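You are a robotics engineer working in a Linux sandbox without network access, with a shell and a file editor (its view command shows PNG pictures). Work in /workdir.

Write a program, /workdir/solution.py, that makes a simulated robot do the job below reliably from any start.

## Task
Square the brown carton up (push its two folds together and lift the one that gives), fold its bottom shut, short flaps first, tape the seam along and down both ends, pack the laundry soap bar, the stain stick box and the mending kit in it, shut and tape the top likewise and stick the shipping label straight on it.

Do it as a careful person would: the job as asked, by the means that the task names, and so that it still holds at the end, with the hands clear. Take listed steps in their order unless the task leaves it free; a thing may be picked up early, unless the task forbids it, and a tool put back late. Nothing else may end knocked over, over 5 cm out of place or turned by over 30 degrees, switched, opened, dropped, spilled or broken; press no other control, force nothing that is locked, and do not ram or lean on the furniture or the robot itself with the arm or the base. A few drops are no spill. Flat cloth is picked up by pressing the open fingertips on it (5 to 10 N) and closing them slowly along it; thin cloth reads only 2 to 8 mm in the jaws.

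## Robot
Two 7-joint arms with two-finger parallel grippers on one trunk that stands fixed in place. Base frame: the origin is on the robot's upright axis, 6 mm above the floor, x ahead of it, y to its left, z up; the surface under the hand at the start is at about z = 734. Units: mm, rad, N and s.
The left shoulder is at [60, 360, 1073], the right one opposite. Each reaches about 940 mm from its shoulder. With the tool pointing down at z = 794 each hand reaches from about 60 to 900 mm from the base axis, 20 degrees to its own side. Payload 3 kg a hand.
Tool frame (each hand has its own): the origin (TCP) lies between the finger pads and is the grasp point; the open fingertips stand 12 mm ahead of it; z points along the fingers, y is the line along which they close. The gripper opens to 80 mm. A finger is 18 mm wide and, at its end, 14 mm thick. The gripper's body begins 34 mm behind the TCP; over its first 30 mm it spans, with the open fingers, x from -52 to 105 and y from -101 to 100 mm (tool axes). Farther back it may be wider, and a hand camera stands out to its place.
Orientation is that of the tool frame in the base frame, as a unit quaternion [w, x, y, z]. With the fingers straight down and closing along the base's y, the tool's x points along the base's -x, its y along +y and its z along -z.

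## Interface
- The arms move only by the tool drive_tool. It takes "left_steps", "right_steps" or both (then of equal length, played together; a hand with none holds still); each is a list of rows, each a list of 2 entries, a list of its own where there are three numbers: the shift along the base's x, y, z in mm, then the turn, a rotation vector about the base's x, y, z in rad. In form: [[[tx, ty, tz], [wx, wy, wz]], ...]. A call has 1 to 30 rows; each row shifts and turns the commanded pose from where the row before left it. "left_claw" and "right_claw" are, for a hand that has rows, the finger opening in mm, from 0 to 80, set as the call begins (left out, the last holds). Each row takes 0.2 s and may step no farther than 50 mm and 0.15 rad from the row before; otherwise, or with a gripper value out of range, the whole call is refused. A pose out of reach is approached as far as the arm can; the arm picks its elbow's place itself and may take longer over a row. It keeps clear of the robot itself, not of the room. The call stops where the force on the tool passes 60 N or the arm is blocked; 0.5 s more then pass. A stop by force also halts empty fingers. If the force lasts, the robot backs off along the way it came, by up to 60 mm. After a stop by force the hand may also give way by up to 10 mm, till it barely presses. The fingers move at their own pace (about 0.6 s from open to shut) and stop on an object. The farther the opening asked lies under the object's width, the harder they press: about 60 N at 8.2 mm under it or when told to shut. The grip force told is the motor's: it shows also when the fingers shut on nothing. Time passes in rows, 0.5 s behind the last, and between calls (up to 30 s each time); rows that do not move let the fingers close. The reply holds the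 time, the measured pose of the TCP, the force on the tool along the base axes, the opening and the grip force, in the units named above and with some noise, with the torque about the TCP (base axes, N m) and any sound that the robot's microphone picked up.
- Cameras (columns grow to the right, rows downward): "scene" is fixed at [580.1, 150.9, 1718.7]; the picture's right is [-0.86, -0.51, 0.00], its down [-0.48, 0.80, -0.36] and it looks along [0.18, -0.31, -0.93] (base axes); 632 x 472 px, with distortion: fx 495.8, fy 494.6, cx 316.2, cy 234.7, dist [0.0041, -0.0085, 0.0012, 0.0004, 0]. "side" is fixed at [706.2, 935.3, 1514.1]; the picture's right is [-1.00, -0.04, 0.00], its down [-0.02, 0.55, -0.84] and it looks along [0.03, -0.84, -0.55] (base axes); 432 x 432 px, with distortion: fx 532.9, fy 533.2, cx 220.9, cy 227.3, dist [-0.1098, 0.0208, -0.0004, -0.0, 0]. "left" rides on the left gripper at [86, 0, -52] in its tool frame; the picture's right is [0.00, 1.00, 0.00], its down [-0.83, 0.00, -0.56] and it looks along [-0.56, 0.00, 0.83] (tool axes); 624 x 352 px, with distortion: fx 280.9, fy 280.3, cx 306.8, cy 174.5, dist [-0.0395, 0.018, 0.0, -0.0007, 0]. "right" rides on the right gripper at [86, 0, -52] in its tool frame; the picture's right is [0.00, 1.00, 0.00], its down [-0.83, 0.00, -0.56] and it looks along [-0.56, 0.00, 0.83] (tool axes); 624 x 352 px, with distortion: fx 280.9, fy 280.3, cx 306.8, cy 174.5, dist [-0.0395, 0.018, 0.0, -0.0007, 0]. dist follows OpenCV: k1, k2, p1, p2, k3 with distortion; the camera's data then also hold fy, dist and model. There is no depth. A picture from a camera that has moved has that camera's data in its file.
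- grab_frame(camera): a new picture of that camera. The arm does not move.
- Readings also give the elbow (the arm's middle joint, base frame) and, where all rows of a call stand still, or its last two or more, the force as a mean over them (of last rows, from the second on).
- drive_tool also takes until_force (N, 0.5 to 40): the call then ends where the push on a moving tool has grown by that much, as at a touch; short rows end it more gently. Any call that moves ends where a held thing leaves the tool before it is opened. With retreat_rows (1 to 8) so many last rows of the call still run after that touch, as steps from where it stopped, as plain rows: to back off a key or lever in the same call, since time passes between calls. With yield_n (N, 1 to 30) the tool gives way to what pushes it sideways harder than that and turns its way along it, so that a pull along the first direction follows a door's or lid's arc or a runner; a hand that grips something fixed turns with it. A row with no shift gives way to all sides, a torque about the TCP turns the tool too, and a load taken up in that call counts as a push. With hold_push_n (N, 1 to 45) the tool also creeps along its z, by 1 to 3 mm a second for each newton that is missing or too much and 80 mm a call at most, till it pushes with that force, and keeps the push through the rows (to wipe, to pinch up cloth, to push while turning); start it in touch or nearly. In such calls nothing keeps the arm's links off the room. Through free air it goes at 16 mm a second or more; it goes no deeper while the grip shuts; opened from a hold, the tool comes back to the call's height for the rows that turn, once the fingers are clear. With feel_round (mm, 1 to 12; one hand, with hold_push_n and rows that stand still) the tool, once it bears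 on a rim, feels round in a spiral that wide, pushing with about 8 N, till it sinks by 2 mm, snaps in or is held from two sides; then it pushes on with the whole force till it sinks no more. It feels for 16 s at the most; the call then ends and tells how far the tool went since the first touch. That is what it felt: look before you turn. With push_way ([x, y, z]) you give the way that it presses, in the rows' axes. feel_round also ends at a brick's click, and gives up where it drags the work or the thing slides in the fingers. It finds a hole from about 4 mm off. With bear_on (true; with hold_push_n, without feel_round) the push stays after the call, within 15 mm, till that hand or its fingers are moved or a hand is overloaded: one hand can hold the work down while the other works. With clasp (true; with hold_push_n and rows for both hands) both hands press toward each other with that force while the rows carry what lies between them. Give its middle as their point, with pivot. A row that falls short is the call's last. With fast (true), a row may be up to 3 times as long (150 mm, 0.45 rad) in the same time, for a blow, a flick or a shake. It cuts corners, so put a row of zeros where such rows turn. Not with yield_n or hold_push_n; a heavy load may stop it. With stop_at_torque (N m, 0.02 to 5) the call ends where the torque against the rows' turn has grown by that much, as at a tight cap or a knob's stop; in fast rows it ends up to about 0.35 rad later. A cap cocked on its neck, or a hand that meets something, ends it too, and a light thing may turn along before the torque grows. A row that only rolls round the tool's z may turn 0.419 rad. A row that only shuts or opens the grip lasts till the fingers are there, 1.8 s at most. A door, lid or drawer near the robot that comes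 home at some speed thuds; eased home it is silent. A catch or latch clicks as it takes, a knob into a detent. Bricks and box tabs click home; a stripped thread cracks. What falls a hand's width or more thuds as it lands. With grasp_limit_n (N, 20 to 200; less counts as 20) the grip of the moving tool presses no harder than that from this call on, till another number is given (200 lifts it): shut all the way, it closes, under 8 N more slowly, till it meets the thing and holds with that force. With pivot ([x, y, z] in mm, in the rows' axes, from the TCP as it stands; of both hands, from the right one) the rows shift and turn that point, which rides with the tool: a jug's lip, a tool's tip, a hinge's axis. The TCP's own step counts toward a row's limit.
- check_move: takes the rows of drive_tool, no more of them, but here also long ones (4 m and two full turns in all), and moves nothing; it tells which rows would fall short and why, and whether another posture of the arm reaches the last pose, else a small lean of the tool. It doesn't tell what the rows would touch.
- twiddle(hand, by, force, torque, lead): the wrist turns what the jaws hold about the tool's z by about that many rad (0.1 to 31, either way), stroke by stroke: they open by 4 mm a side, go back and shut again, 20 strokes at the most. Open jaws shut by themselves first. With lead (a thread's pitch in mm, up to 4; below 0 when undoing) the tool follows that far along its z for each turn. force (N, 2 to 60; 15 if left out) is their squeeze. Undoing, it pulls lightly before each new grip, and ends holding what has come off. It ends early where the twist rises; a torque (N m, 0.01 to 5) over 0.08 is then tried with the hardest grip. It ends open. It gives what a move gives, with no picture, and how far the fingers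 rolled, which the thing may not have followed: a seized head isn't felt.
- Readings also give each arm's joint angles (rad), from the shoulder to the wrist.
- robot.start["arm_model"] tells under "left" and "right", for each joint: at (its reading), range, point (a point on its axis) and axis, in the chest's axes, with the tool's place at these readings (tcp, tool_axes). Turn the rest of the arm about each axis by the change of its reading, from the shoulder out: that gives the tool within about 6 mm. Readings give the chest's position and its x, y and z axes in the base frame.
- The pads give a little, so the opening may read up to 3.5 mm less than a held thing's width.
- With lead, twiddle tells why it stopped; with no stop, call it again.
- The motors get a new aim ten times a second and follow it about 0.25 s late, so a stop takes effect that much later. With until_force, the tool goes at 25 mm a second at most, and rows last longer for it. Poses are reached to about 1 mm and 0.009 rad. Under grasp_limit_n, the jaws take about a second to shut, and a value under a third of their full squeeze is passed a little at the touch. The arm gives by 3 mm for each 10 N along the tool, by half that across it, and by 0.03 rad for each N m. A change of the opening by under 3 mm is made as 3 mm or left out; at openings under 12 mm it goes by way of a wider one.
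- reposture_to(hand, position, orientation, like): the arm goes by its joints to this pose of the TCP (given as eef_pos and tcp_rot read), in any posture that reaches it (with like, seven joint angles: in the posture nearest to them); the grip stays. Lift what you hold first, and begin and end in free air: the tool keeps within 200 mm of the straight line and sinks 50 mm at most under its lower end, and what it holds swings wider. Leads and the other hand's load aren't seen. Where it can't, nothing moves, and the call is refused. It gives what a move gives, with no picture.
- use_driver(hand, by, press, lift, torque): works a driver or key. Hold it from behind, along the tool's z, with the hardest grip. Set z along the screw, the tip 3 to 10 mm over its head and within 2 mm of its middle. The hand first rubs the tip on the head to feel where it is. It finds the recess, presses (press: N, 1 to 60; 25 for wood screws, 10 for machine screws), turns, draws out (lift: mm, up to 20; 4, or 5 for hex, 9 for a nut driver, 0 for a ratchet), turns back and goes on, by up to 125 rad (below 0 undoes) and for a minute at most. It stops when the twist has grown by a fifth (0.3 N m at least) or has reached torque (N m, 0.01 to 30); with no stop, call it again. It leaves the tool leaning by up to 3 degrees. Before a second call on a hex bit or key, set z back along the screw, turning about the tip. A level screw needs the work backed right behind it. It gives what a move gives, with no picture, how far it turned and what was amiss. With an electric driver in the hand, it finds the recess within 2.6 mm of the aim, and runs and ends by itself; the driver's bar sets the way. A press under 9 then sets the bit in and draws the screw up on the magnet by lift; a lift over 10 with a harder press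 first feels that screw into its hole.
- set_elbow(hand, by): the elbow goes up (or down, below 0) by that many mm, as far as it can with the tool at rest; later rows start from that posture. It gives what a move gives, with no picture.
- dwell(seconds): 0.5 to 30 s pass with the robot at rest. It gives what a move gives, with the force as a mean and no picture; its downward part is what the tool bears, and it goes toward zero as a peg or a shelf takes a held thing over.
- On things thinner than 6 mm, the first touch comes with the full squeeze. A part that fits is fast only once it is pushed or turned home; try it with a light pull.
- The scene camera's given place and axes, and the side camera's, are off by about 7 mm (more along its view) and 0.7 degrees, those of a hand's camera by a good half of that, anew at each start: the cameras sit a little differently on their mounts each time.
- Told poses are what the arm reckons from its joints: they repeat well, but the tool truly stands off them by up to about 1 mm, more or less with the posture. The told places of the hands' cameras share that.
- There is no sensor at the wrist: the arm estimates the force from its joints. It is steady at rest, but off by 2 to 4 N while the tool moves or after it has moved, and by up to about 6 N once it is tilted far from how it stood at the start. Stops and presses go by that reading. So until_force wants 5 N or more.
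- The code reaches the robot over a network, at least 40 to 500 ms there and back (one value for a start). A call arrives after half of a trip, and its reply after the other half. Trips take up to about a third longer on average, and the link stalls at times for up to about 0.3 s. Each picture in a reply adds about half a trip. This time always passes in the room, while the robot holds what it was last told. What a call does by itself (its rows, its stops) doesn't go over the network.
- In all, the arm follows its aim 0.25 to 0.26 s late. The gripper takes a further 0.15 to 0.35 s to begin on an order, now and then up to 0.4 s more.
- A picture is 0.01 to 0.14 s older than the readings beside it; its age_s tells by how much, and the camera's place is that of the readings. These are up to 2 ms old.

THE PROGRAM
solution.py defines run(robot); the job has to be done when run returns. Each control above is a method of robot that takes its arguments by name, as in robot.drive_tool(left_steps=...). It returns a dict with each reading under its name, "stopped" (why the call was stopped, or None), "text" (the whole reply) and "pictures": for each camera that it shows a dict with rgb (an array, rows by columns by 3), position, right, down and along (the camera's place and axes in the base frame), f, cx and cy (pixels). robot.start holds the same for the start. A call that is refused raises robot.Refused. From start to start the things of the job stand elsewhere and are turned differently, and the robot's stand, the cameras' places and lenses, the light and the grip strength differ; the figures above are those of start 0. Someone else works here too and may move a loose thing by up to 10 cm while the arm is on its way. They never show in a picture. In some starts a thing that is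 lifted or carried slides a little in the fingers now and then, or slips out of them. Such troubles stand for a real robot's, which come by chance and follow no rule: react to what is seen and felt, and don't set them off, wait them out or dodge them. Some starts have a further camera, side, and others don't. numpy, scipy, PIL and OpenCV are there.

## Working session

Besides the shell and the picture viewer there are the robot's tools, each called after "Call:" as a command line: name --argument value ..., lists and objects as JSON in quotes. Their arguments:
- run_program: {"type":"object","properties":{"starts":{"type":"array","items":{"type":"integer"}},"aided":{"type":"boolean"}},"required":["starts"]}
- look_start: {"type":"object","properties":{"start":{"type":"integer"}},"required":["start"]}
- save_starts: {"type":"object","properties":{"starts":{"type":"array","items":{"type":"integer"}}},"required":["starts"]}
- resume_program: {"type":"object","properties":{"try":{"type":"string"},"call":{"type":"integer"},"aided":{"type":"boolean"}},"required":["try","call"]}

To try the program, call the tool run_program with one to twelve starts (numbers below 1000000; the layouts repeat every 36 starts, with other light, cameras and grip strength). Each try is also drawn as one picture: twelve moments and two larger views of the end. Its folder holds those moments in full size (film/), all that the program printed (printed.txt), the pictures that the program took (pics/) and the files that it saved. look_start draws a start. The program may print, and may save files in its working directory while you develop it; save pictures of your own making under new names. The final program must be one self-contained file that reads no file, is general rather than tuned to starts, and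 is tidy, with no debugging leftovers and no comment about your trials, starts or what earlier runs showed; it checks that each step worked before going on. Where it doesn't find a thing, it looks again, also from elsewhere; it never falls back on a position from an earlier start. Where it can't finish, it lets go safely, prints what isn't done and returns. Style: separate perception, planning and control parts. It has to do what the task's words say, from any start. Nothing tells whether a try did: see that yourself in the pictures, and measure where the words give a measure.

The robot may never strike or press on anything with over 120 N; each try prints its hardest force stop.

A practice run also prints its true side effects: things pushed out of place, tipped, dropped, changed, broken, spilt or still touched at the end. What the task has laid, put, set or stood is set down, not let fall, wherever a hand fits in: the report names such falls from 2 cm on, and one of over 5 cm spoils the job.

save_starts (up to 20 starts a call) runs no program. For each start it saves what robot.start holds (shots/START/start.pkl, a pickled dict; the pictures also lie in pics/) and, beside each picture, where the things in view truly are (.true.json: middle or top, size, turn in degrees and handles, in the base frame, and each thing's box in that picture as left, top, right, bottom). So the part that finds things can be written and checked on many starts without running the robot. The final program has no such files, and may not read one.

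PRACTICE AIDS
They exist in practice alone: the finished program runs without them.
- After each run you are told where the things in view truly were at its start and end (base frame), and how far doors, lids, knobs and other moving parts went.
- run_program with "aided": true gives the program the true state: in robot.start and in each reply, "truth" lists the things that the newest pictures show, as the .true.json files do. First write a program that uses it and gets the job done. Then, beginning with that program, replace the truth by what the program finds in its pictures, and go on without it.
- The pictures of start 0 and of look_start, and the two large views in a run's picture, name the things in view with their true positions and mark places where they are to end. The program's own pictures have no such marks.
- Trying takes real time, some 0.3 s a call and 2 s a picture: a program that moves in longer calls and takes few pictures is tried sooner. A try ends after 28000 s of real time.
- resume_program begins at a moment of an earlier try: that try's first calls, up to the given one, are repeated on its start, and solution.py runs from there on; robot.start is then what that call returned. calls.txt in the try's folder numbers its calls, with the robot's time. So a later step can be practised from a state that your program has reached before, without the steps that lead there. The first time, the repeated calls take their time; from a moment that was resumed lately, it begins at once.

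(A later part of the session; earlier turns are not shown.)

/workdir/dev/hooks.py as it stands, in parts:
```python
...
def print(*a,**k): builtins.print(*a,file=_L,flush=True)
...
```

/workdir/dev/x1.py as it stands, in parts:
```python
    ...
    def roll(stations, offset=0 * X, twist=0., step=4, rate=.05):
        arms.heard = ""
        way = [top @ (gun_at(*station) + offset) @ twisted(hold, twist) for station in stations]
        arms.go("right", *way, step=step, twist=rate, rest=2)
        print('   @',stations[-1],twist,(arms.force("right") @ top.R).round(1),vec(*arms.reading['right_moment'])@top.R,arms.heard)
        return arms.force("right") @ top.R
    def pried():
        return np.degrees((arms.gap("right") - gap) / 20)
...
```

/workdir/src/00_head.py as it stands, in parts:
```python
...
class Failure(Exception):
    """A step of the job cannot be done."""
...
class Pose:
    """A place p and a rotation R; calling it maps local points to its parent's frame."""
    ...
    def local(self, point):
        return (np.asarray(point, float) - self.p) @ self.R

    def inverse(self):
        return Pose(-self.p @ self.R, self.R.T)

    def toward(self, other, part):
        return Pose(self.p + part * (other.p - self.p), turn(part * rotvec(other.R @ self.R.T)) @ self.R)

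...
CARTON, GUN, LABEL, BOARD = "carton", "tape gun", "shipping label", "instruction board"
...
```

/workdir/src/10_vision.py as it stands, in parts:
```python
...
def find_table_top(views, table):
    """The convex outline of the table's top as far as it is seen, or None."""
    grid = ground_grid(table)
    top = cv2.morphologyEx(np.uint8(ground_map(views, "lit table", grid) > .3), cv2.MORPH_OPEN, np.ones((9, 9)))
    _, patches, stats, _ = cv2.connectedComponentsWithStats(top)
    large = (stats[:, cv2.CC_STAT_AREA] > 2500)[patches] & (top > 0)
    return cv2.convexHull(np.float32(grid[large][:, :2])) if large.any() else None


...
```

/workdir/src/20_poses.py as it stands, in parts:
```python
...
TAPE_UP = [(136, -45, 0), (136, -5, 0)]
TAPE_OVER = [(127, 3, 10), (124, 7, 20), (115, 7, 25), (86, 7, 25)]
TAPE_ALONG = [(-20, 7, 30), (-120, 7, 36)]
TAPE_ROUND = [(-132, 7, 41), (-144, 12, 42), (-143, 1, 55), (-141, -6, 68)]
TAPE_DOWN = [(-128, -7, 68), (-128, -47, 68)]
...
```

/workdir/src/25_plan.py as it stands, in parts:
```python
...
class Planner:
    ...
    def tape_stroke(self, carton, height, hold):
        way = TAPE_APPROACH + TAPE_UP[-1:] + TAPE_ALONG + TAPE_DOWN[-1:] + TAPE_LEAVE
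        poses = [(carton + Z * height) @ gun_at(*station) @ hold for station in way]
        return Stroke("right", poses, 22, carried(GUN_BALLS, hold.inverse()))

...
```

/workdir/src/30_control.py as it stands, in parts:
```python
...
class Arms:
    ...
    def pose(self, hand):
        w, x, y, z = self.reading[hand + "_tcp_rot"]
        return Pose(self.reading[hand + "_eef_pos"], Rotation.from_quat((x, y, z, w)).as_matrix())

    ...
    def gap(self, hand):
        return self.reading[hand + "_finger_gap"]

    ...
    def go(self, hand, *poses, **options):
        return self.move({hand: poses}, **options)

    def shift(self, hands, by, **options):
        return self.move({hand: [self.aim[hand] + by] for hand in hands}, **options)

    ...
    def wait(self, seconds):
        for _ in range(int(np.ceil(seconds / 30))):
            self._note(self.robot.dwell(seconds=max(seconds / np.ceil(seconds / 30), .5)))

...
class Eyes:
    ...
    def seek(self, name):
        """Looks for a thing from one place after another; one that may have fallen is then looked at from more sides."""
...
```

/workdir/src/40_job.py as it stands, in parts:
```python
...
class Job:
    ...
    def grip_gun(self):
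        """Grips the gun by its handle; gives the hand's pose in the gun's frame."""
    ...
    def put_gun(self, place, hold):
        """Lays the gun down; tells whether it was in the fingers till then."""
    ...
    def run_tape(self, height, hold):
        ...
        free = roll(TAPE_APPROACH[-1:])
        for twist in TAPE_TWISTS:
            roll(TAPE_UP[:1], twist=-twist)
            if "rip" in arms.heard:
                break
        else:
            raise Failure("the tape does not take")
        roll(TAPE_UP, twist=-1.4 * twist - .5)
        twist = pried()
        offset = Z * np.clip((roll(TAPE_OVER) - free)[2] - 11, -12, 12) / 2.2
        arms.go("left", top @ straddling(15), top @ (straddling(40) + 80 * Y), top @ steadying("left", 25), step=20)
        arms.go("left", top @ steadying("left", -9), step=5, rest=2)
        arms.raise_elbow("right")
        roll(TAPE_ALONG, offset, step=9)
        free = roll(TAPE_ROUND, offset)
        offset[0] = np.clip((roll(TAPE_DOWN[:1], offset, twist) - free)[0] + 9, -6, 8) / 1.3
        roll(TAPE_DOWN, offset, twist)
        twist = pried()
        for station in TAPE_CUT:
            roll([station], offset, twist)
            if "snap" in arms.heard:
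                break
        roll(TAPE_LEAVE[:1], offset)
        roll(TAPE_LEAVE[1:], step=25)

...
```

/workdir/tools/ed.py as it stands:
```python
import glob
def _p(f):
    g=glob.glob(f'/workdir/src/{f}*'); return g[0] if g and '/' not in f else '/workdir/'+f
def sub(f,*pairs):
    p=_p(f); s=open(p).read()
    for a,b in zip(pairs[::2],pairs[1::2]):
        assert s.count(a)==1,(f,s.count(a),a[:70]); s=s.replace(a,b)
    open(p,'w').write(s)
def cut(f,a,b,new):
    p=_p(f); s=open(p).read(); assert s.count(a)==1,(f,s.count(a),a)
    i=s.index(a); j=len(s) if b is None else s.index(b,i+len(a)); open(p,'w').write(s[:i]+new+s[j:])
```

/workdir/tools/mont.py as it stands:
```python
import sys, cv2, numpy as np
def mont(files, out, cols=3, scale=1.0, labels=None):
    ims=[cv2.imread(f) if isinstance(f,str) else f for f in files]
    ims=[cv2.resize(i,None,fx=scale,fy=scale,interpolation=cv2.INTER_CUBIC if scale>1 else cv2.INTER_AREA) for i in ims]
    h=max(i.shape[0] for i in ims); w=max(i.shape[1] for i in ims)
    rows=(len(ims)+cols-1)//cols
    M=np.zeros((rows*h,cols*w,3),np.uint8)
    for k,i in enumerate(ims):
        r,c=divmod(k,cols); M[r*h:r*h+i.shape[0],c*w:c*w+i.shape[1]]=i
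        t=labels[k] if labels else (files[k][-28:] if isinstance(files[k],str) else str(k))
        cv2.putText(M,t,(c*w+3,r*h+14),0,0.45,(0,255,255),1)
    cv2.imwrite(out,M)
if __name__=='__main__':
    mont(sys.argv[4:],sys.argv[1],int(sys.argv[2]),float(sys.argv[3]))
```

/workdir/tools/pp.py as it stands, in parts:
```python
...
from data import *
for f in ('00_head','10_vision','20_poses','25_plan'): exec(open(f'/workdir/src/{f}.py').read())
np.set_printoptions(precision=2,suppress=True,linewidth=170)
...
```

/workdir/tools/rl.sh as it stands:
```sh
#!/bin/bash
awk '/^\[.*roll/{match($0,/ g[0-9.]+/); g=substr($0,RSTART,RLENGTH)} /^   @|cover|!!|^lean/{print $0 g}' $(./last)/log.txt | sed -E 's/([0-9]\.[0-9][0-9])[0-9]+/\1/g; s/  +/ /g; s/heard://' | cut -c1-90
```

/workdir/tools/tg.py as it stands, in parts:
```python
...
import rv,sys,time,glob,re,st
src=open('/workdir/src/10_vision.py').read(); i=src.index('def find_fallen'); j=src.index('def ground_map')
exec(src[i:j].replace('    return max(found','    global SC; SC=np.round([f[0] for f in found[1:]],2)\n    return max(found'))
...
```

```bash
cd /workdir && tools/rl.sh
```

```text
lean 14.99
 @ (150, -45, 0) 0.0 [ 0.4 -1.2 -3.4] [-0.58 -0.21 -0.03] g21.9
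 @ (150, -45, 0) 0.0 [ 0.5 -1.3 -3.4] [-0.58 -0.22 -0.03] g21.9
 @ (136, -45, 0) 1 [-0.2 -1. -2.5] [-0.71 -0.14 0.03] g21.9
 @ (136, -45, 0) -4 [ 2.2 -1.7 -3.5] [-0.43 -0.62 -0.18] g22.8
 @ (136, -45, 0) 2.5 [-0.8 -0.4 -2.7] [-0.86 -0.15 -0.07] g21.9
 @ (136, -45, 0) -4 [ 2.2 0.4 -1.5] [-0.87 -0.67 -0.12] g22.8
 @ (136, -45, 0) 4.5 [-0. -0.7 -3. ] [-0.87 -0.15 -0.21] g21.9
 @ (136, -45, 0) -4 [ 4.5 -0.6 -2.5] [-0.87 -0.49 0.02] g22.8
 @ (136, -38, 0) -3 [ 4.4 -0. -2. ] [-0.99 -0.31 0.19] g22.8
 @ (136, -46, 0) -3 [ 3.8 0. -2.4] [-0.78 -0.49 0.17] g22.8
 @ (136, -38, 0) -5 [ 4.8 -0.5 -3.4] [-0.88 -0.5 0.17] g23.1
 @ (136, -46, 0) -5 [ 4.3 0.6 -1.7] [-1.11 -0.82 0.04] g23.1
 @ (136, -38, 0) -8 [ 5.9 0.5 -4.4] [-0.71 -0.83 0.24] g24.1
 @ (136, -46, 0) -8 [ 5.5 0.6 -4.6] [-0.72 -0.54 0.18] g24.1
 @ (136, -38, 0) -11 [ 4.9 0.4 -5.3] [-0.54 -0.68 0.08] g25.3
 @ (136, -46, 0) -11 [ 4.1 -0.1 -3.9] [-0.53 -0.62 0.17] g25.3
 @ (136, -38, 0) -14 [ 3.9 -1.1 -4.9] [-0.67 -0.88 -0.13] g26.4
 @ (136, -46, 0) -14 [ 4.7 -0.5 -4.5] [-0.84 -0.83 0.3 ] g26.4
 @ (136, -38, 0) -17 [ 4.3 -1.1 -4.7] [-0.58 -0.67 -0.05] g27.7
 @ (136, -46, 0) -17 [ 4.5 -0.5 -3.4] [-0.69 -0.68 0.06]  rip g27.7
 @ (136, -45, 0) -3 [ 3.1 -1.3 -5.2] [-0.57 -0.46 0.16] g22.6
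 @ (136, -30, 0) -3 [ 3.8 0.1 -5.1] [-0.45 -0.26 0.34] g22.4
 @ (136, -15, 0) -3 [ 5.3 0.2 -4.9] [-0.69 -0.41 0.36] g22.4
 @ (136, -3, 0) -3 [ 2.9 -0.3 -6.2] [-0.4 -0.51 -0.03] g22.4
 @ (132, 6, 0) -1.43 [ 3.2 1. -7.2] [-0.38 -0.5 0.19] g22.4
 @ (122, 10, 0) -1.43 [ 2.6 -0.7 -5.8] [-0.48 -0.68 -0.16] g23.5
 @ (112, 9, 0) -4.58 [ 3.4 1.5 -4.3] [-0.61 -0.78 -0.08] g25.5
 @ (100, 7, -3) -10.31 [ 3.5 0.4 -3.9] [-0.78 -0.79 0.02]  rip g29.6
 @ (85, 7, -5) -12 [ 5.8 1.4 -4.7] [-0.77 -0.93 0.24] g32.6
 @ (70, 7, -5) -12 [ 6.5 1.6 -4.1] [-0.75 -0.97 0.03] g35.0
 @ (40, 7, -5) 0.0 [ 0.2 1. -3.6] [-0.78 -0.22 -0.11] g21.9
 @ (0, 7, -5) 0.0 [ 4.7 -0.1 -2.6] [-0.85 -0.62 0.21]  snap g24.5
 @ (-60, 7, 0) 0.0 [ 7.1 -1.2 -1.5] [-0.92 -0.69 0.14] g33.8
 @ (-118, 7, 0) 0.0 [13.1 -6.8 0.4] [-0.84 -1.17 0.2 ] g42.5
 @ (-120, 7, 20) 0.0 [ 4.8 -0.2 -0.5] [-1.09 -0.69 0.18] g35.9
 @ (-120, 7, 40) 0.0 [-0.3 -0.9 -5.1] [-0.49 0.17 0.02] g25.2
 @ (-132, 7, 41) 0.0 [ 1.3 1.2 -5.7] [-0.35 0.06 0.12] g24.7
 @ (-144, 12, 42) 0.0 [ 1.2 0.8 -6.2] [-0.55 0.14 0.01] g24.5
 @ (-143, 1, 55) 0.0 [ 0.3 -0.8 -4.1] [-0.76 0.37 0.02] g24.7
 @ (-141, -6, 68) 0.0 [-0.5 -1.1 -4.3] [-0.39 0.27 -0.17] g25.2
 @ (-136, -9, 68) 0 [-1.5 0.2 -4.7] [-0.61 0.18 -0.11] g25.2
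 @ (-136, -9, 68) 2 [-0.5 0.7 -4.8] [-0.5 0.41 -0.03] g25.7
 @ (-136, -9, 68) 4 [-0.1 -0. -4.7] [-0.54 0.38 -0.14] g25.7
 @ (-136, -9, 68) 7 [-0.3 -0.4 -5.6] [-0.52 0.31 0.01] g25.7
 @ (-136, -9, 68) 10 [-1.3 -1.5 -4.8] [-0.55 0.36 -0.17] g25.7
 @ (-136, -9, 68) 14 [-0.3 -1.9 -4.2] [-0.69 0.36 -0.17] g25.7
 @ (-136, -28, 68) 17.8 [ 0.5 -1.1 -3.1] [-0.62 0.39 -0.17] g25.7
 @ (-136, -47, 68) 17.8 [ 0.3 -0.6 -3.3] [-0.78 0.4 -0.07] g25.2
 @ (-133, -47, 55) 8 [-0.8 0.3 -6. ] [-0.35 0.31 -0.37] g24.8
 @ (-133, -47, 46) 8 [ 0.2 -0.4 -4.9] [-0.56 0.27 -0.26] g24.8
 @ (-133, -47, 42) 8 [-0.5 -0.1 -3.2] [-0.4 0.41 -0.12] g24.8
 @ (-133, -47, 39) 8 [ 1.1 0.3 -3.8] [-0.41 0.27 0.06] g24.8
 @ (-133, -47, 36) 8 [ 1.8 1.2 -4.5] [-0.48 0.23 0. ] g24.7
 @ (-133, -47, 33) 8 [ 0.9 -0.1 -3. ] [-0.59 0.08 -0.04] g24.7
 @ (-160, -35, 38) 0.0 [ 0.9 1.5 -3.7] [-0.62 0.22 0.05] g23.3
 @ (-60, -20, 20, -210) 0.0 [ 0.3 0.6 -4.3] [-0.62 0.12 0.13] g21.9
 !! Failure the carton does not stand as it should g21.9
```

```bash
cd /workdir && ls runs/077_start18/film/; grep -n "roll\|run_tape" runs/077_start18/log.txt | sed -n 30,38p | cut -c1-130
```

```text
00_300s.png
01_316s.png
02_335s.png
03_335s.png
04_354s.png
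05_373s.png
06_393s.png
07_417s.png
08_440s.png
09_440s.png
10_464s.png
11_484s.png
74:[137] 384s roll<_rt  |r 745,-156,1115 F7,-0,-4 g35.0/19.6 q-0.0,0.4,0.1,1.7,1.4,1.2,1.4
78:[140] 393s roll<_rt  |r 714,-147,1114 F0,1,-4 g21.9/19.8 q-0.0,0.3,0.1,1.9,1.5,1.1,1.1
80:[141] 396s roll<_rt  |r 676,-137,1116 F4,-1,-3 g24.5/20.3 q-0.0,0.2,0.2,2.0,1.5,1.1,1.1 heard: snap
82:[142] 399s roll<_rt  |r 605,-119,1119 F6,-3,-2 g33.8/20.3 q-0.0,-0.0,0.2,2.2,1.6,1.0,0.9
84:[143] 402s roll<_rt  |r 550,-108,1120 F11,-10,0 g42.5/20.5 q0.0,-0.2,0.2,2.4,1.7,1.0,0.9 the left forearm leant on something, u
86:[144] 405s roll<_rt  |r 485,-85,1119 F5,-2,-0 g35.9/19.6 q0.1,-0.4,0.3,2.6,1.9,0.9,0.5 the left forearm leant on something, up 
88:[145] 409s roll<_rt  |r 427,-69,1095 F-0,-1,-5 g25.2/20.0 q0.1,-0.5,0.4,2.8,2.2,0.9,0.1
90:[146] 411s roll<_rt  |r 413,-64,1094 F2,1,-6 g24.7/20.4 q0.2,-0.5,0.4,2.8,2.2,0.9,0.1
92:[147] 413s roll<_rt  |r 398,-60,1097 F1,0,-6 g24.5/20.2 q0.2,-0.6,0.4,2.8,2.3,0.8,0.1
```

```bash
cd /workdir && cat > /tmp/e.py <<'E'
from ed import *
sub('40_job','''        twist = pried()
        offset = Z * np.clip((roll(TAPE_OVER) - free)[2] - 11, -12, 12) / 2.2
''','''        twist, offset = .8 * pried(), np.zeros(3)
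        for stations in (TAPE_OVER[:-1], TAPE_OVER[-1:]):
            offset[2] += np.clip((roll(stations, offset, -twist) - free)[2] - 11, -12, 12) / 2.6
        if pried() > 30:
            raise Failure("the fingers cannot hold the gun against the tape")
''','''        roll(TAPE_ALONG, offset, step=9)
        free = roll(TAPE_ROUND, offset)
        offset[0] = np.clip((roll(TAPE_DOWN[:1], offset, twist) - free)[0] + 9, -6, 8) / 1.3
        roll(TAPE_DOWN, offset, twist)
''','''        roll(TAPE_ALONG, offset, -twist, step=9)
        if "rip" not in arms.heard or "snap" in arms.heard:
            raise Failure("the tape did not run along the seam")
        free = roll(TAPE_ROUND, offset)
        offset[0] = np.clip((roll(TAPE_DOWN[:1], offset, twist / 2) - free)[0] + 9, -6, 8) / 1.3
        roll(TAPE_DOWN, offset, twist / 2)
''')
sub('20_poses','''TAPE_OVER = [(127, 3, 10), (124, 7, 20), (115, 7, 25), (86, 7, 25)]
TAPE_ALONG = [(-20, 7, 30), (-120, 7, 36)]''','''TAPE_OVER = [(127, 3, 8), (124, 7, 15), (112, 7, 17), (86, 7, 17)]
TAPE_ALONG = [(20, 7, 20), (-50, 7, 30), (-120, 7, 36)]''')
sub('10_vision','''    """The convex outline of the table's top as far as it is seen, or None."""''','''    """The corners of the table's top as far as it is seen, or None."""''',
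'''    return cv2.convexHull(np.float32(grid[large][:, :2])) if large.any() else None''','''    return cv2.boxPoints(cv2.minAreaRect(np.float32(grid[large][:, :2]))) if large.any() else None''')
E
./py /tmp/e.py; ./build from=074_start18:5 last=5; cat tools/top.py | head -30
```

```text
resume 074_start18 call 95
import sys; sys.path.insert(0,'/workdir/tools')
from ortho import *
from mont import mont
def top(s,cam='scene',sc=0.28):
    st=pickle.load(open(f'/workdir/shots/{s}/start.pkl','rb')); c=st['pictures'][cam]
    return ortho(c,A(0,0,740),-Y,-X,(-550,850),(-1200,-300),s=sc,grid=200)
if __name__=='__main__':
    S=[int(a) for a in sys.argv[2:]]
    mont([top(s,sys.argv[1]) for s in S],'/workdir/v/a.png',4,1.0,[str(s) for s in S])
```

Call:
resume_program --try "074_start18" --call 95 --aided true

```text
start 18: the program ran to its end; ended at 788 s after 220 calls; force stops 0; side effects: none; picture: runs/078_start18/film.png
truly, at the start (base frame, mm): brown carton middle [677.0, -153.0, 742.0], turned -90.0 degrees; laundry soap bar middle [595.0, 46.0, 758.0], turned 0.0 degrees; brown carton inside top [632.0, -154.0, 829.0], turned -90.0 degrees; stain stick box middle [595.0, 126.0, 759.0], turned 0.0 degrees; mending kit middle [703.0, 74.0, 755.0], turned 86.0 degrees; shipping label middle [805.0, 102.0, 816.0], turned -90.0 degrees; brown carton back bottom flap middle [584.0, -324.0, 752.0], turned to 0.0 degrees (shut 90.0, open 0.0); brown carton back wall middle [678.0, -323.0, 752.0], turned to 178.0 degrees (shut 90.0, open 0.0); brown carton front bottom flap middle [583.0, -154.0, 742.0], turned to 0.0 degrees (shut 90.0, open 0.0); brown carton left bottom flap middle [586.0, -119.0, 749.0], turned to 0.0 degrees (shut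 90.0, open 0.0); brown carton left wall middle [676.0, -118.0, 749.0], turned to 2.0 degrees (shut 90.0, open 0.0); brown carton back top flap middle [772.0, -323.0, 752.0], turned to 0.0 degrees (shut 90.0, open 0.0); brown carton front top flap middle [770.0, -153.0, 742.0], turned to 0.0 degrees (shut 90.0, open 0.0); brown carton left top flap middle [766.0, -118.0, 749.0], turned to 0.0 degrees (shut 90.0, open 0.0); blue tape gun middle [704.0, -589.0, 770.0], turned 10.0 degrees; label feeder middle [831.0, 103.0, 778.0], turned -90.0 degrees
truly, at the end (base frame, mm): brown carton middle [603.0, -209.0, 877.0], turned -15.0 degrees; laundry soap bar middle [595.0, 46.0, 758.0], turned 0.0 degrees; brown carton inside top [625.0, -125.0, 922.0], turned -15.0 degrees; stain stick box middle [595.0, 126.0, 759.0], turned 0.0 degrees; mending kit middle [703.0, 74.0, 755.0], turned 86.0 degrees; shipping label middle [805.0, 102.0, 816.0], turned -90.0 degrees; brown carton right bottom flap middle [705.0, -145.0, 924.0], turned to 90.5 degrees (shut 90.0, open 0.0); brown carton right wall middle [746.0, -158.0, 877.0], turned to 87.7 degrees (shut 90.0, open 0.0); brown carton front bottom flap middle [614.0, -168.0, 928.0], turned to 90.3 degrees (shut 90.0, open 0.0); brown carton right top flap middle [746.0, -158.0, 787.0], turned to 0.0 degrees (shut 90.0, open 0.0); brown carton back bottom flap middle [643.0, -85.0, 928.0], turned to 90.3 degrees (shut 90.0, open 0.0); brown carton back wall middle [654.0, -43.0, 877.0], turned to 92.3 degrees (shut 90.0, open 0.0); leaflet middle [1060.0, -235.0, 873.0], turned -89.0 degrees; brown carton left bottom flap middle [552.0, -107.0, 923.0], turned to 90.7 degrees (shut 90.0, open 0.0); brown carton front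 top flap middle [603.0, -208.0, 783.0], turned to 2.2 degrees (shut 90.0, open 0.0); brown carton back top flap middle [654.0, -43.0, 783.0], turned to -0.5 degrees (shut 90.0, open 0.0)
truly, parts that move: brown carton back bottom flap turns from 90 (shut) to 0 (open) degrees: 0 at the start, 0 to 90.3 on the way, 90.3 at the end; brown carton back wall turns from 90 (shut) to 0 (open) degrees: 178 at the start, 92.2 to 178 on the way, 92.3 at the end; brown carton front bottom flap turns from 90 (shut) to 0 (open) degrees: 0 at the start, 0 to 90.3 on the way, 90.3 at the end; brown carton left bottom flap turns from 90 (shut) to 0 (open) degrees: 0 at the start, 0 to 90.7 on the way, 90.7 at the end; brown carton left wall turns from 90 (shut) to 0 (open) degrees: 2 at the start, 2 to 87.8 on the way, 87.7 at the end; brown carton back top flap turns from 90 (shut) to 0 (open) degrees: 0 at the start, -0.9 to 1.6 on the way, -0.5 at the end; brown carton front top flap turns from 90 (shut) to 0 (open) degrees: 0 at the start, 0 to 2.7 on the way, 2.2 at the end; brown carton left top flap turns from 90 (shut) to 0 (open) degrees: 0 at the start, 0 to 0 on the way, -0 at the end
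FAILED step 5 call 315: Failure the tape gun could not be laid flat sim 788s real 526s
```

```bash
cd /workdir && cat > tools/rl.sh <<'E'
#!/bin/bash
# compact tape log: rl.sh [run]
r=${1:-$(./last)}; [ -d "$r" ] || r=$(ls -d runs/$1* | head -1)
grep " roll<\|cover\|!!\|leant\|STEP [15]" $r/log.txt | sed -E 's/^\[([0-9]+)\] [0-9]+s roll<[a-z_]+ +\|r [-0-9,]+ (F[-0-9,]+) g([0-9.]+)[^ ]* q[-0-9.,]+/\1:\2 \3/; s/heard: //' | cut -c1-80 | awk '/^[0-9]/{printf "%s | ",$0; next}{print ""; print}' | grep -v '^$'
E
tools/rl.sh
```

```text
=== STEP 5 tape the bottom call 95 real 0s cpu 1s
  !! Slipped stopped in row 12 (right hand): the held thing left the tool; the c
     tape_cover -> (0.58 0.00 0.00) 
154:F-1,0,-4 21.9 | 155:F-1,0,-4 21.9 | 156:F2,-0,-4 21.9 | 157:F3,0,-4 21.9 | 158:F4,-0,-5 22.3 | 159:F3,0,-4 22.4 | 160:F3,1,-5 22.4 | 161:F3,1,-5 22.8 | 162:F2,1,-5 23.1 | 163:F3,2,-4 23.6 | 164:F3,1,-4 24.3 | 165:F3,1,-4 25.2 | 166:F5,1,-4 25.8 | 167:F4,1,-5 27.0 rip | 168:F4,-1,-5 30.3 rip, rip | 169:F5,-0,1 31.5 rip | 170:F7,-0,1 35.5 | 
  !! Failure the fingers cannot hold the gun against the tape
     tape_cover -> (0.08 0.00 1.00) 
  !! Slipped stopped in row 20 (right hand): the held thing left the tool; the c
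  !! Failure the tape gun could not be laid flat
```

```bash
cd /workdir && awk '/!! Slipped/{n++} n>=2' runs/078_start18/log.txt | grep "find_fallen\|gun_flip\|dragging\|PIC\|!!\|thud\|lay_flat\| drag" | sed -E 's/ (carto|soap|stick|kit|label|feede|leafl):[^ ]*//g; s/ [a-z][a-z]=[-0-9]+//g; s/ q[-0-9.,]+//; s/snap<look PIC right//' | cut -c1-110 | tr -s ' ' | paste -sd' ' | fold -w 4000 | head -c 3500; grep -B1 "!! Slipped" runs/078_start18/log.txt | cut -c1-80
```

```text
 !! Slipped stopped in row 20 (right hand): the held thing left the tool; the commanded pose is now th [208] tape:834,-454,768/-137/t176  find_fallen tape gun -> 981.5,-308.6,42.3  [211] tape:836,-456,768/-137/t175 [214] tape:837,-456,768/-137/t174  find_fallen tape gun -> 836.9,-451.3,-137.5   gun_flipping -> None   dragging_gun -> 773.3,-514.9,-97.3  [217] 583s drag<lay_flat |r 826,-467,812 F1,-0,2 g14.3 [224] 594s drag<lay_flat |r 778,-536,811 F-1,0,13 g13.9 [225] 596s drag<lay_flat |r 775,-535,862 F-2,2,4 g14.3 [228] tape:790,-507,769/-112/t179  find_fallen tape gun -> 901.6,-327.2,69.7  [231] tape:790,-507,769/-112/t179 [234]   find_fallen tape gun -> 791.2,-503.2,-113.4   gun_flipping -> (720.0,-480.0,0.0 1 -25)  [237] 622s flip_gun<lay_flat |r 863,-387,789 F-0,0,1 g55.9 stopped in row 14 (right hand): the force on the t [238] 623s flip_gun<lay_flat |r 862,-385,857 F1,1,-1 g55.9 [241] tape:792,-506,768/-112/t176  find_fallen tape gun -> 897.7,-326.5,70.1  [245] tape:792,-506,768/-112/t176 [248]   find_fallen tape gun -> 791.1,-502.3,-112.3   gun_flipping -> (720.0,-480.0,0.0 1 -25)  [251] 652s flip_gun<lay_flat |r 860,-384,789 F0,2,3 g55.9 stopped in row 13 (right hand): the force on the to [252] 653s flip_gun<lay_flat |r 860,-383,858 F2,0,1 g55.9 [255] tape:792,-506,768/-112/t176  find_fallen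 tape gun -> 897.4,-326.4,70.4  [258] tape:792,-506,768/-112/t176 [261]   find_fallen tape gun -> 791.4,-502.4,-112.3   gun_flipping -> (720.0,-480.0,0.0 1 -25)  [264] 680s flip_gun<lay_flat |r 860,-384,790 F-0,2,2 g55.9 stopped in row 13 (right hand): the force on the t [265] 682s flip_gun<lay_flat |r 859,-384,859 F-1,2,1 g55.9 [268] tape:792,-506,768/-112/t176  find_fallen tape gun -> 897.2,-325.7,70.6  [271] tape:792,-506,768/-112/t176 [274]   find_fallen tape gun -> 791.6,-501.5,-112.2   gun_flipping -> (720.0,-480.0,0.0 1 -25)  [277] 711s flip_gun<lay_flat |r 859,-382,790 F1,1,3 g55.9 stopped in row 13 (right hand): the force on the to [278] 713s flip_gun<lay_flat |r 859,-382,859 F1,0,0 g55.9 [281] tape:792,-506,768/-112/t176  find_fallen tape gun -> 897.1,-326.1,70.4  [284] tape:792,-506,768/-112/t176 [287]   find_fallen tape gun -> 791.5,-501.9,-112.2   gun_flipping -> (720.0,-480.0,0.0 1 -25)  [291] 741s flip_gun<lay_flat |r 860,-383,789 F-2,-1,3 g55.9 stopped in row 14 (right hand): the force on the  [292] 742s flip_gun<lay_flat |r 860,-383,859 F0,-0,1 g55.9 [295] tape:792,-506,768/-112/t176  find_fallen tape gun -> 897.3,-326.0,70.3  [298] tape:792,-506,768/-112/t176 [301]   find_fallen tape gun -> 791.4,-501.8,-112.1   gun_flipping -> (720.0,-480.0,0.0 1 -25)  [304] 769s flip_gun<lay_flat |r 860,-382,789 F-2,1,2 g55.9 stopped in row 14 (right hand): the force on the t [305] 771s flip_gun<lay_flat |r 860,-382,859 F-2,2,3 g55.9 [309] tape:792,-506,768/-112/t176  find_fallen tape gun -> 897.3,-325.4,70.5  [312] tape:792,-506,768/-112/t176 [315]   find_fallen tape gun -> 791.5,-501.9,-112.0   !! Failure the tape gun could not be laid flat  self.lay_flat(GUN)  File "solution.py", line 1934, in lay_flat
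[106] 326s _cross<travel  |r 673,-502,950 F2,-0,1 g0.0/15.7 q-0.2,0.4,-0.1,1.9,0
  !! Slipped stopped in row 12 (right hand): the held thing left the tool; the c
--
[203] 550s _cross<travel  |r 679,-367,1047 F-0,-0,3 g0.0/14.8 q-0.7,0.4,0.5,1.9,
  !! Slipped stopped in row 20 (right hand): the held thing left the tool; the c
```

```bash
cd /workdir && cat > dev/x2.py <<'E'

def _rt(self, height):
  arms=self.arms
  for attempt in range(3):
    hold=self.grip_gun()
    def rel(tag):
        T={t['name']:t for t in (lambda T:T.get('things',T) if isinstance(T,dict) else T)(arms.robot.grab_frame(camera='scene').get('truth') or [])}
        t=T.get('blue tape gun'); G=arms.pose('right')@hold.inverse()
        print('   @',tag,t and G.local(t['centre']).round(0),t and round(t.get('tilt',0)-np.degrees(np.arccos(G.R[2,2]))),'g',(-arms.pose('right').R[2]).round(1),arms.gap('right'))
    try:
        rel('grip'); arms.shift(["right"], 60 * Z, step=20); rel('lift'); arms.wait(10); rel('wait')
        start=arms.aim['right']; goal=Pose(start.p+(0,150,170),self.planner.tape_stroke(self.carton, height, hold).poses[0].R)
        for rep in range(2):
          for k in [1,2,3,4,5,6,5,4,3,2,1,0]:
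            arms.go('right',start.toward(goal,k/6),twist=.11); rel(k)
        self.put_gun(self.scene.poses[GUN],hold)
    except Slipped:
        self.eyes.seek(GUN)
Job.tape=_rt
E
./build from=074_start18:5 last=5 extra=dev/x2.py
```

```text
resume 074_start18 call 95
```

Call:
resume_program --try "074_start18" --call 95 --aided true

```text
start 18: the program ran to its end; ended at 515 s after 157 calls; force stops 0; side effects: none; picture: runs/079_start18/film.png
truly, at the start (base frame, mm): brown carton middle [677.0, -153.0, 742.0], turned -90.0 degrees; laundry soap bar middle [595.0, 46.0, 758.0], turned 0.0 degrees; brown carton inside top [632.0, -154.0, 829.0], turned -90.0 degrees; stain stick box middle [595.0, 126.0, 759.0], turned 0.0 degrees; mending kit middle [703.0, 74.0, 755.0], turned 86.0 degrees; shipping label middle [805.0, 102.0, 816.0], turned -90.0 degrees; brown carton back bottom flap middle [584.0, -324.0, 752.0], turned to 0.0 degrees (shut 90.0, open 0.0); brown carton back wall middle [678.0, -323.0, 752.0], turned to 178.0 degrees (shut 90.0, open 0.0); brown carton front bottom flap middle [583.0, -154.0, 742.0], turned to 0.0 degrees (shut 90.0, open 0.0); brown carton left bottom flap middle [586.0, -119.0, 749.0], turned to 0.0 degrees (shut 90.0, open 0.0); brown carton left wall middle [676.0, -118.0, 749.0], turned to 2.0 degrees (shut 90.0, open 0.0); brown carton back top flap middle [772.0, -323.0, 752.0], turned to 0.0 degrees (shut 90.0, open 0.0); brown carton front top flap middle [770.0, -153.0, 742.0], turned to 0.0 degrees (shut 90.0, open 0.0); brown carton left top flap middle [766.0, -118.0, 749.0], turned to 0.0 degrees (shut 90.0, open 0.0); blue tape gun middle [704.0, -589.0, 770.0], turned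 10.0 degrees; label feeder middle [831.0, 103.0, 778.0], turned -90.0 degrees
truly, at the end (base frame, mm): brown carton middle [604.0, -206.0, 877.0], turned -15.0 degrees; laundry soap bar middle [595.0, 46.0, 758.0], turned 0.0 degrees; brown carton inside top [626.0, -123.0, 922.0], turned -15.0 degrees; stain stick box middle [595.0, 126.0, 759.0], turned 0.0 degrees; mending kit middle [703.0, 74.0, 755.0], turned 86.0 degrees; shipping label middle [805.0, 102.0, 816.0], turned -90.0 degrees; brown carton front bottom flap middle [613.0, -173.0, 954.0], turned to 53.4 degrees (shut 90.0, open 0.0); brown carton front top flap middle [604.0, -206.0, 783.0], turned to 0.1 degrees (shut 90.0, open 0.0); brown carton right bottom flap middle [705.0, -142.0, 924.0], turned to 90.5 degrees (shut 90.0, open 0.0); blue tape gun middle [661.0, -439.0, 770.0], turned -70.0 degrees; brown carton left bottom flap middle [553.0, -104.0, 923.0], turned to 90.7 degrees (shut 90.0, open 0.0); brown carton right wall middle [747.0, -155.0, 877.0], turned to 87.8 degrees (shut 90.0, open 0.0); brown carton back bottom flap middle [646.0, -74.0, 954.0], turned to 53.4 degrees (shut 90.0, open 0.0); brown carton left wall middle [511.0, -92.0, 877.0], turned to 87.8 degrees (shut 90.0, open 0.0); brown carton right top flap middle [747.0, -155.0, 787.0], turned to 0.0 degrees (shut 90.0, open 0.0); brown carton back wall middle [655.0, -40.0, 877.0], turned to 92.2 degrees (shut 90.0, open 0.0)
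truly, parts that move: brown carton back bottom flap turns from 90 (shut) to 0 (open) degrees: 0 at the start, 0 to 53.4 on the way, 53.4 at the end; brown carton back wall turns from 90 (shut) to 0 (open) degrees: 178 at the start, 92.2 to 178 on the way, 92.2 at the end; brown carton front bottom flap turns from 90 (shut) to 0 (open) degrees: 0 at the start, 0 to 53.4 on the way, 53.4 at the end; brown carton left bottom flap turns from 90 (shut) to 0 (open) degrees: 0 at the start, 0 to 90.7 on the way, 90.7 at the end; brown carton left wall turns from 90 (shut) to 0 (open) degrees: 2 at the start, 2 to 87.8 on the way, 87.8 at the end; brown carton back top flap turns from 90 (shut) to 0 (open) degrees: 0 at the start, 0 to 1.6 on the way, 1.6 at the end; brown carton front top flap turns from 90 (shut) to 0 (open) degrees: 0 at the start, 0 to 0.1 on the way, 0.1 at the end; brown carton left top flap turns from 90 (shut) to 0 (open) degrees: 0 at the start, 0 to 0 on the way, -0 at the end
ALL DONE sim 514s real 284s
```

```bash
cd /workdir && grep "@\|!!" $(./last)/log.txt | tr -s ' ' | sed 's/\. / /g; s/\.\]/]/g' | cut -c1-60 | head -50
```

```text
 @ grip [ 4 -1 29] 0 g [ 0.3 -0 1 ] 21.9
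 @ lift [ 5 0 27] 3 g [0.3 0 1 ] 21.9
 @ wait [ 4 -1 26] 3 g [0.3 0 1 ] 21.9
 @ 1 [ 3 -0 26] 3 g [ 0.1 -0.2 1 ] 21.9
 @ 2 [ 4 -1 26] 3 g [-0.2 -0.4 0.9] 21.9
 @ 3 [ 4 -1 26] 3 g [-0.5 -0.4 0.8] 21.9
 @ 4 [ 3 -1 26] 3 g [-0.7 -0.4 0.6] 21.9
 @ 5 [ 3 0 26] 3 g [-0.9 -0.2 0.4] 21.9
 @ 6 [ 3 -1 26] 3 g [-1 0 0.3] 21.9
 @ 5 [ 3 -1 26] 3 g [-0.9 -0.2 0.4] 21.9
 @ 4 [ 3 -1 26] 3 g [-0.7 -0.4 0.6] 21.9
 @ 3 [ 3 -0 26] 3 g [-0.5 -0.4 0.8] 21.9
 @ 2 [ 4 -1 26] 3 g [-0.2 -0.4 0.9] 21.9
 @ 1 [ 4 -0 26] 3 g [ 0.1 -0.2 1 ] 21.9
 @ 0 [ 4 -1 27] 3 g [0.3 0 1 ] 21.9
 @ 1 [ 3 -1 26] 2 g [ 0.1 -0.2 1 ] 21.9
 @ 2 [ 3 -1 26] 3 g [-0.2 -0.4 0.9] 21.9
 @ 3 [ 3 -1 26] 3 g [-0.4 -0.4 0.8] 21.9
 @ 4 [ 3 -0 26] 3 g [-0.7 -0.4 0.6] 21.9
 @ 5 [ 3 -0 26] 3 g [-0.9 -0.2 0.4] 21.9
 @ 6 [ 3 -1 26] 3 g [-1 0 0.3] 21.9
 @ 5 [ 4 -1 25] 3 g [-0.9 -0.2 0.4] 21.9
 @ 4 [ 3 -1 26] 3 g [-0.7 -0.4 0.6] 21.9
 @ 3 [ 4 0 26] 3 g [-0.5 -0.4 0.8] 21.9
 @ 2 [ 3 -1 26] 3 g [-0.2 -0.4 0.9] 21.9
 @ 1 [ 4 -1 26] 3 g [ 0.1 -0.2 1 ] 21.9
 @ 0 [ 4 -1 26] 3 g [0.3 0 1 ] 21.9
 @ grip [ 4 -1 27] 0 g [0.3 0 1 ] 21.9
 @ lift [ 4 -1 23] 4 g [0.2 0 1 ] 21.9
 @ wait [ 4 -0 23] 4 g [0.3 0 1 ] 21.9
 @ 1 [ 3 -0 23] 3 g [ 0.1 -0.2 1 ] 21.9
 @ 2 [ 4 -1 23] 3 g [-0.2 -0.4 0.9] 21.9
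 @ 3 [ 3 0 23] 4 g [-0.4 -0.4 0.8] 21.9
 @ 4 [ 3 -0 22] 4 g [-0.7 -0.4 0.6] 21.9
 @ 5 [ 4 -0 23] 4 g [-0.9 -0.2 0.4] 21.9
 @ 6 [ 3 -1 23] 4 g [-1 -0 0.3] 21.9
 @ 5 [ 3 -1 23] 4 g [-0.9 -0.2 0.4] 21.9
 @ 4 [ 3 -1 22] 4 g [-0.7 -0.4 0.6] 21.9
 @ 3 [ 3 -0 23] 4 g [-0.5 -0.4 0.8] 21.9
 @ 2 [ 4 -0 24] 3 g [-0.2 -0.4 0.9] 21.9
 @ 1 [ 4 -1 23] 3 g [ 0.1 -0.2 1 ] 21.9
 @ 0 [ 4 -1 22] 5 g [0.3 0 1 ] 21.9
 @ 1 [ 3 -1 23] 3 g [ 0.1 -0.2 1 ] 21.9
 @ 2 [ 4 -1 23] 3 g [-0.2 -0.4 0.9] 21.9
 @ 3 [ 3 -1 23] 4 g [-0.5 -0.4 0.8] 21.9
 @ 4 [ 3 -1 23] 4 g [-0.7 -0.4 0.6] 21.9
 @ 5 [ 4 -0 23] 5 g [-0.9 -0.2 0.4] 21.9
 @ 6 [ 3 -1 23] 4 g [-1 -0 0.3] 21.9
 @ 5 [ 4 0 23] 5 g [-0.9 -0.2 0.4] 21.9
 @ 4 [ 3 -1 23] 4 g [-0.7 -0.4 0.6] 21.9
```

```bash
cd /workdir && for s in 072_start{1,14,15,16,19,20,25} 069_start{0,7}; do echo "$s $(grep -m1 'roll<' runs/$s/log.txt | grep -o '/[0-9.]*') $(tools/rl.sh runs/$s | grep -m1 '^[0-9]' | sed -E 's/[0-9]+:F//g')"; done | cut -c1-420
```

```text
072_start1 /57.7 2,0,-3 22.1 | 2,0,-3 22.1 | 2,1,-4 22.1 | 3,0,-4 22.1 | 5,0,-5 22.1 | 7,-1,-3 22.1 rip | 8,-1,-0 22.1 rip, rip, rip | 4,1,7 22.1 rip | 5,-0,5 21.9 rip, rip, rip, rip | 5,-0,5 21.9 | 2,1,-1 22.1 | -5,3,-3 22.1 rip | -5,2,-0 22.1 rip, rip | -4,2,-6 22.1 snap | 2,0,-5 22.1 | -1,1,-4 22.1 | 
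072_start14 /30.3 2,1,-6 22.0 | 2,1,-6 22.0 | 5,1,-6 22.0 rip | 5,2,-1 22.1 rip, rip, rip | 5,2,8 22.9 | 6,0,1 22.9 rip, rip, rip, rip, rip | 6,-1,-0 22.9 | 4,1,-5 22.0 | -2,1,-5 22.1 rip | -3,1,-4 22.3 rip, rip | 0,-0,-8 22.3 snap | 2,-0,-6 22.3 | 3,2,-7 22.3 | 
072_start15 /27.2 -2,-4,-6 22.0 | -2,-4,-6 22.0 | -1,-4,-5 22.0 | 2,-5,-6 22.0 | 3,-3,-5 22.0 | 2,-5,-5 22.0 rip | 4,-3,-3 22.0 rip, rip, rip | -1,-4,2 23.1 | -0,-4,2 23.1 rip, rip, rip, rip, rip | -0,-4,3 23.1 | -1,-4,-4 22.0 rip | -5,-3,-5 22.4 | -4,-3,-3 23.4 | -6,-2,-4 23.4 snap | -2,-4,-5 22.0 | -2,-3,-4 22.0 | 
072_start16 /40.0 -3,4,-3 22.1 | -3,4,-3 22.1 | -3,2,-0 22.1 | -1,2,-0 22.1 | -0,2,-1 22.1 | 1,2,-2 22.1 rip | 1,0,0 22.1 rip, rip | -2,2,10 22.6 | -2,-0,5 22.4 rip, rip, rip, rip, rip | -2,-0,5 22.4 | -2,2,-2 22.1 | -10,4,-2 22.1 rip | -10,4,-2 22.6 rip, rip | -6,4,-4 22.6 snap | -1,1,-3 22.1 | -3,2,-3 22.1 | 
072_start19 /23.0 -1,0,-6 22.1 | -1,0,-6 22.1 | -0,1,-6 22.1 | 1,1,-6 22.1 | 3,0,-7 22.1 | 3,-1,-6 22.1 | 3,-0,-6 22.1 rip | 3,-0,-4 22.1 rip, rip | -0,-0,3 23.1 | 0,0,0 23.1 rip, rip, rip, rip, rip | 0,0,0 23.1 | -0,0,-5 22.4 rip | -4,1,-5 22.8 | -4,0,-6 24.1 | -6,1,-3 24.1 snap | -0,-1,-6 24.1 | -2,1,-6 22.1 | 
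072_start20 /37.8 -2,-2,-4 22.0 | -1,-2,-4 22.0 | -1,-2,-4 22.0 | 1,-1,-4 22.0 | 2,-1,-4 22.0 rip | 2,-1,-2 22.0 rip, rip | 2,-1,10 22.1 rip | -0,-1,4 22.1 rip, rip, rip, rip, rip | -1,-1,4 22.1 | -1,-2,-2 22.0 | -8,-2,-2 22.1 rip | -8,-3,-2 22.1 rip, rip | -7,-3,-6 22.1 snap | -1,-0,-5 22.1 | -2,-3,-3 22.1 | 
072_start25 /53.0 -2,1,-9 21.9 | -2,1,-10 21.9 | -1,-0,-9 21.9 | -0,-1,-9 21.9 | 2,-1,-9 21.9 | 3,-2,-10 21.9 rip | 4,-1,-7 21.9 rip, rip, rip | 0,-1,4 22.3 | 0,-0,0 21.9 the left forearm leant on something, up to 16 N rip, rip, rip,  | 0,-0,-0 21.9 | -3,-0,-8 21.9 | -9,3,-7 22.1 rip | -8,3,-8 22.3 rip, rip | -8,3,-11 22.4 snap | -2,-0,-9 22.1 | -2,-0,-8 22.1 | 
069_start0 /60.1 -2,1,-6 22.0 | -2,1,-6 22.0 | -2,0,-6 22.0 | -1,1,-5 22.0 | 2,0,-5 22.0 | 2,-1,-6 22.0 rip | 2,-0,-2 22.0 rip, rip | -0,0,5 22.0 rip | -0,-1,5 22.0 rip, rip, rip, rip, rip | -0,-1,5 22.0 | -3,1,-6 22.0 | -8,1,-4 22.0 rip | -8,2,-6 22.0 rip, rip | -6,1,-6 22.0 snap | -2,1,-7 22.0 | -2,1,-6 22.0 | 
069_start7 /23.9 -0,-1,-5 22.1 | 0,-0,-5 22.1 | 1,-1,-6 22.1 | 2,-1,-4 22.1 | 5,-0,-6 22.1 | 4,0,-4 22.1 rip | 4,-1,-3 22.1 rip, rip | 2,-0,5 22.4 rip | 3,-1,2 22.4 rip, rip, rip, rip | 3,-1,2 22.4 | 1,-1,-5 22.1 | -3,-2,-5 22.4 rip | -3,-1,-3 23.5 rip, rip | -1,-2,-6 23.5 snap | 1,-2,-6 23.5 | -0,-0,-5 23.5 | 
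```

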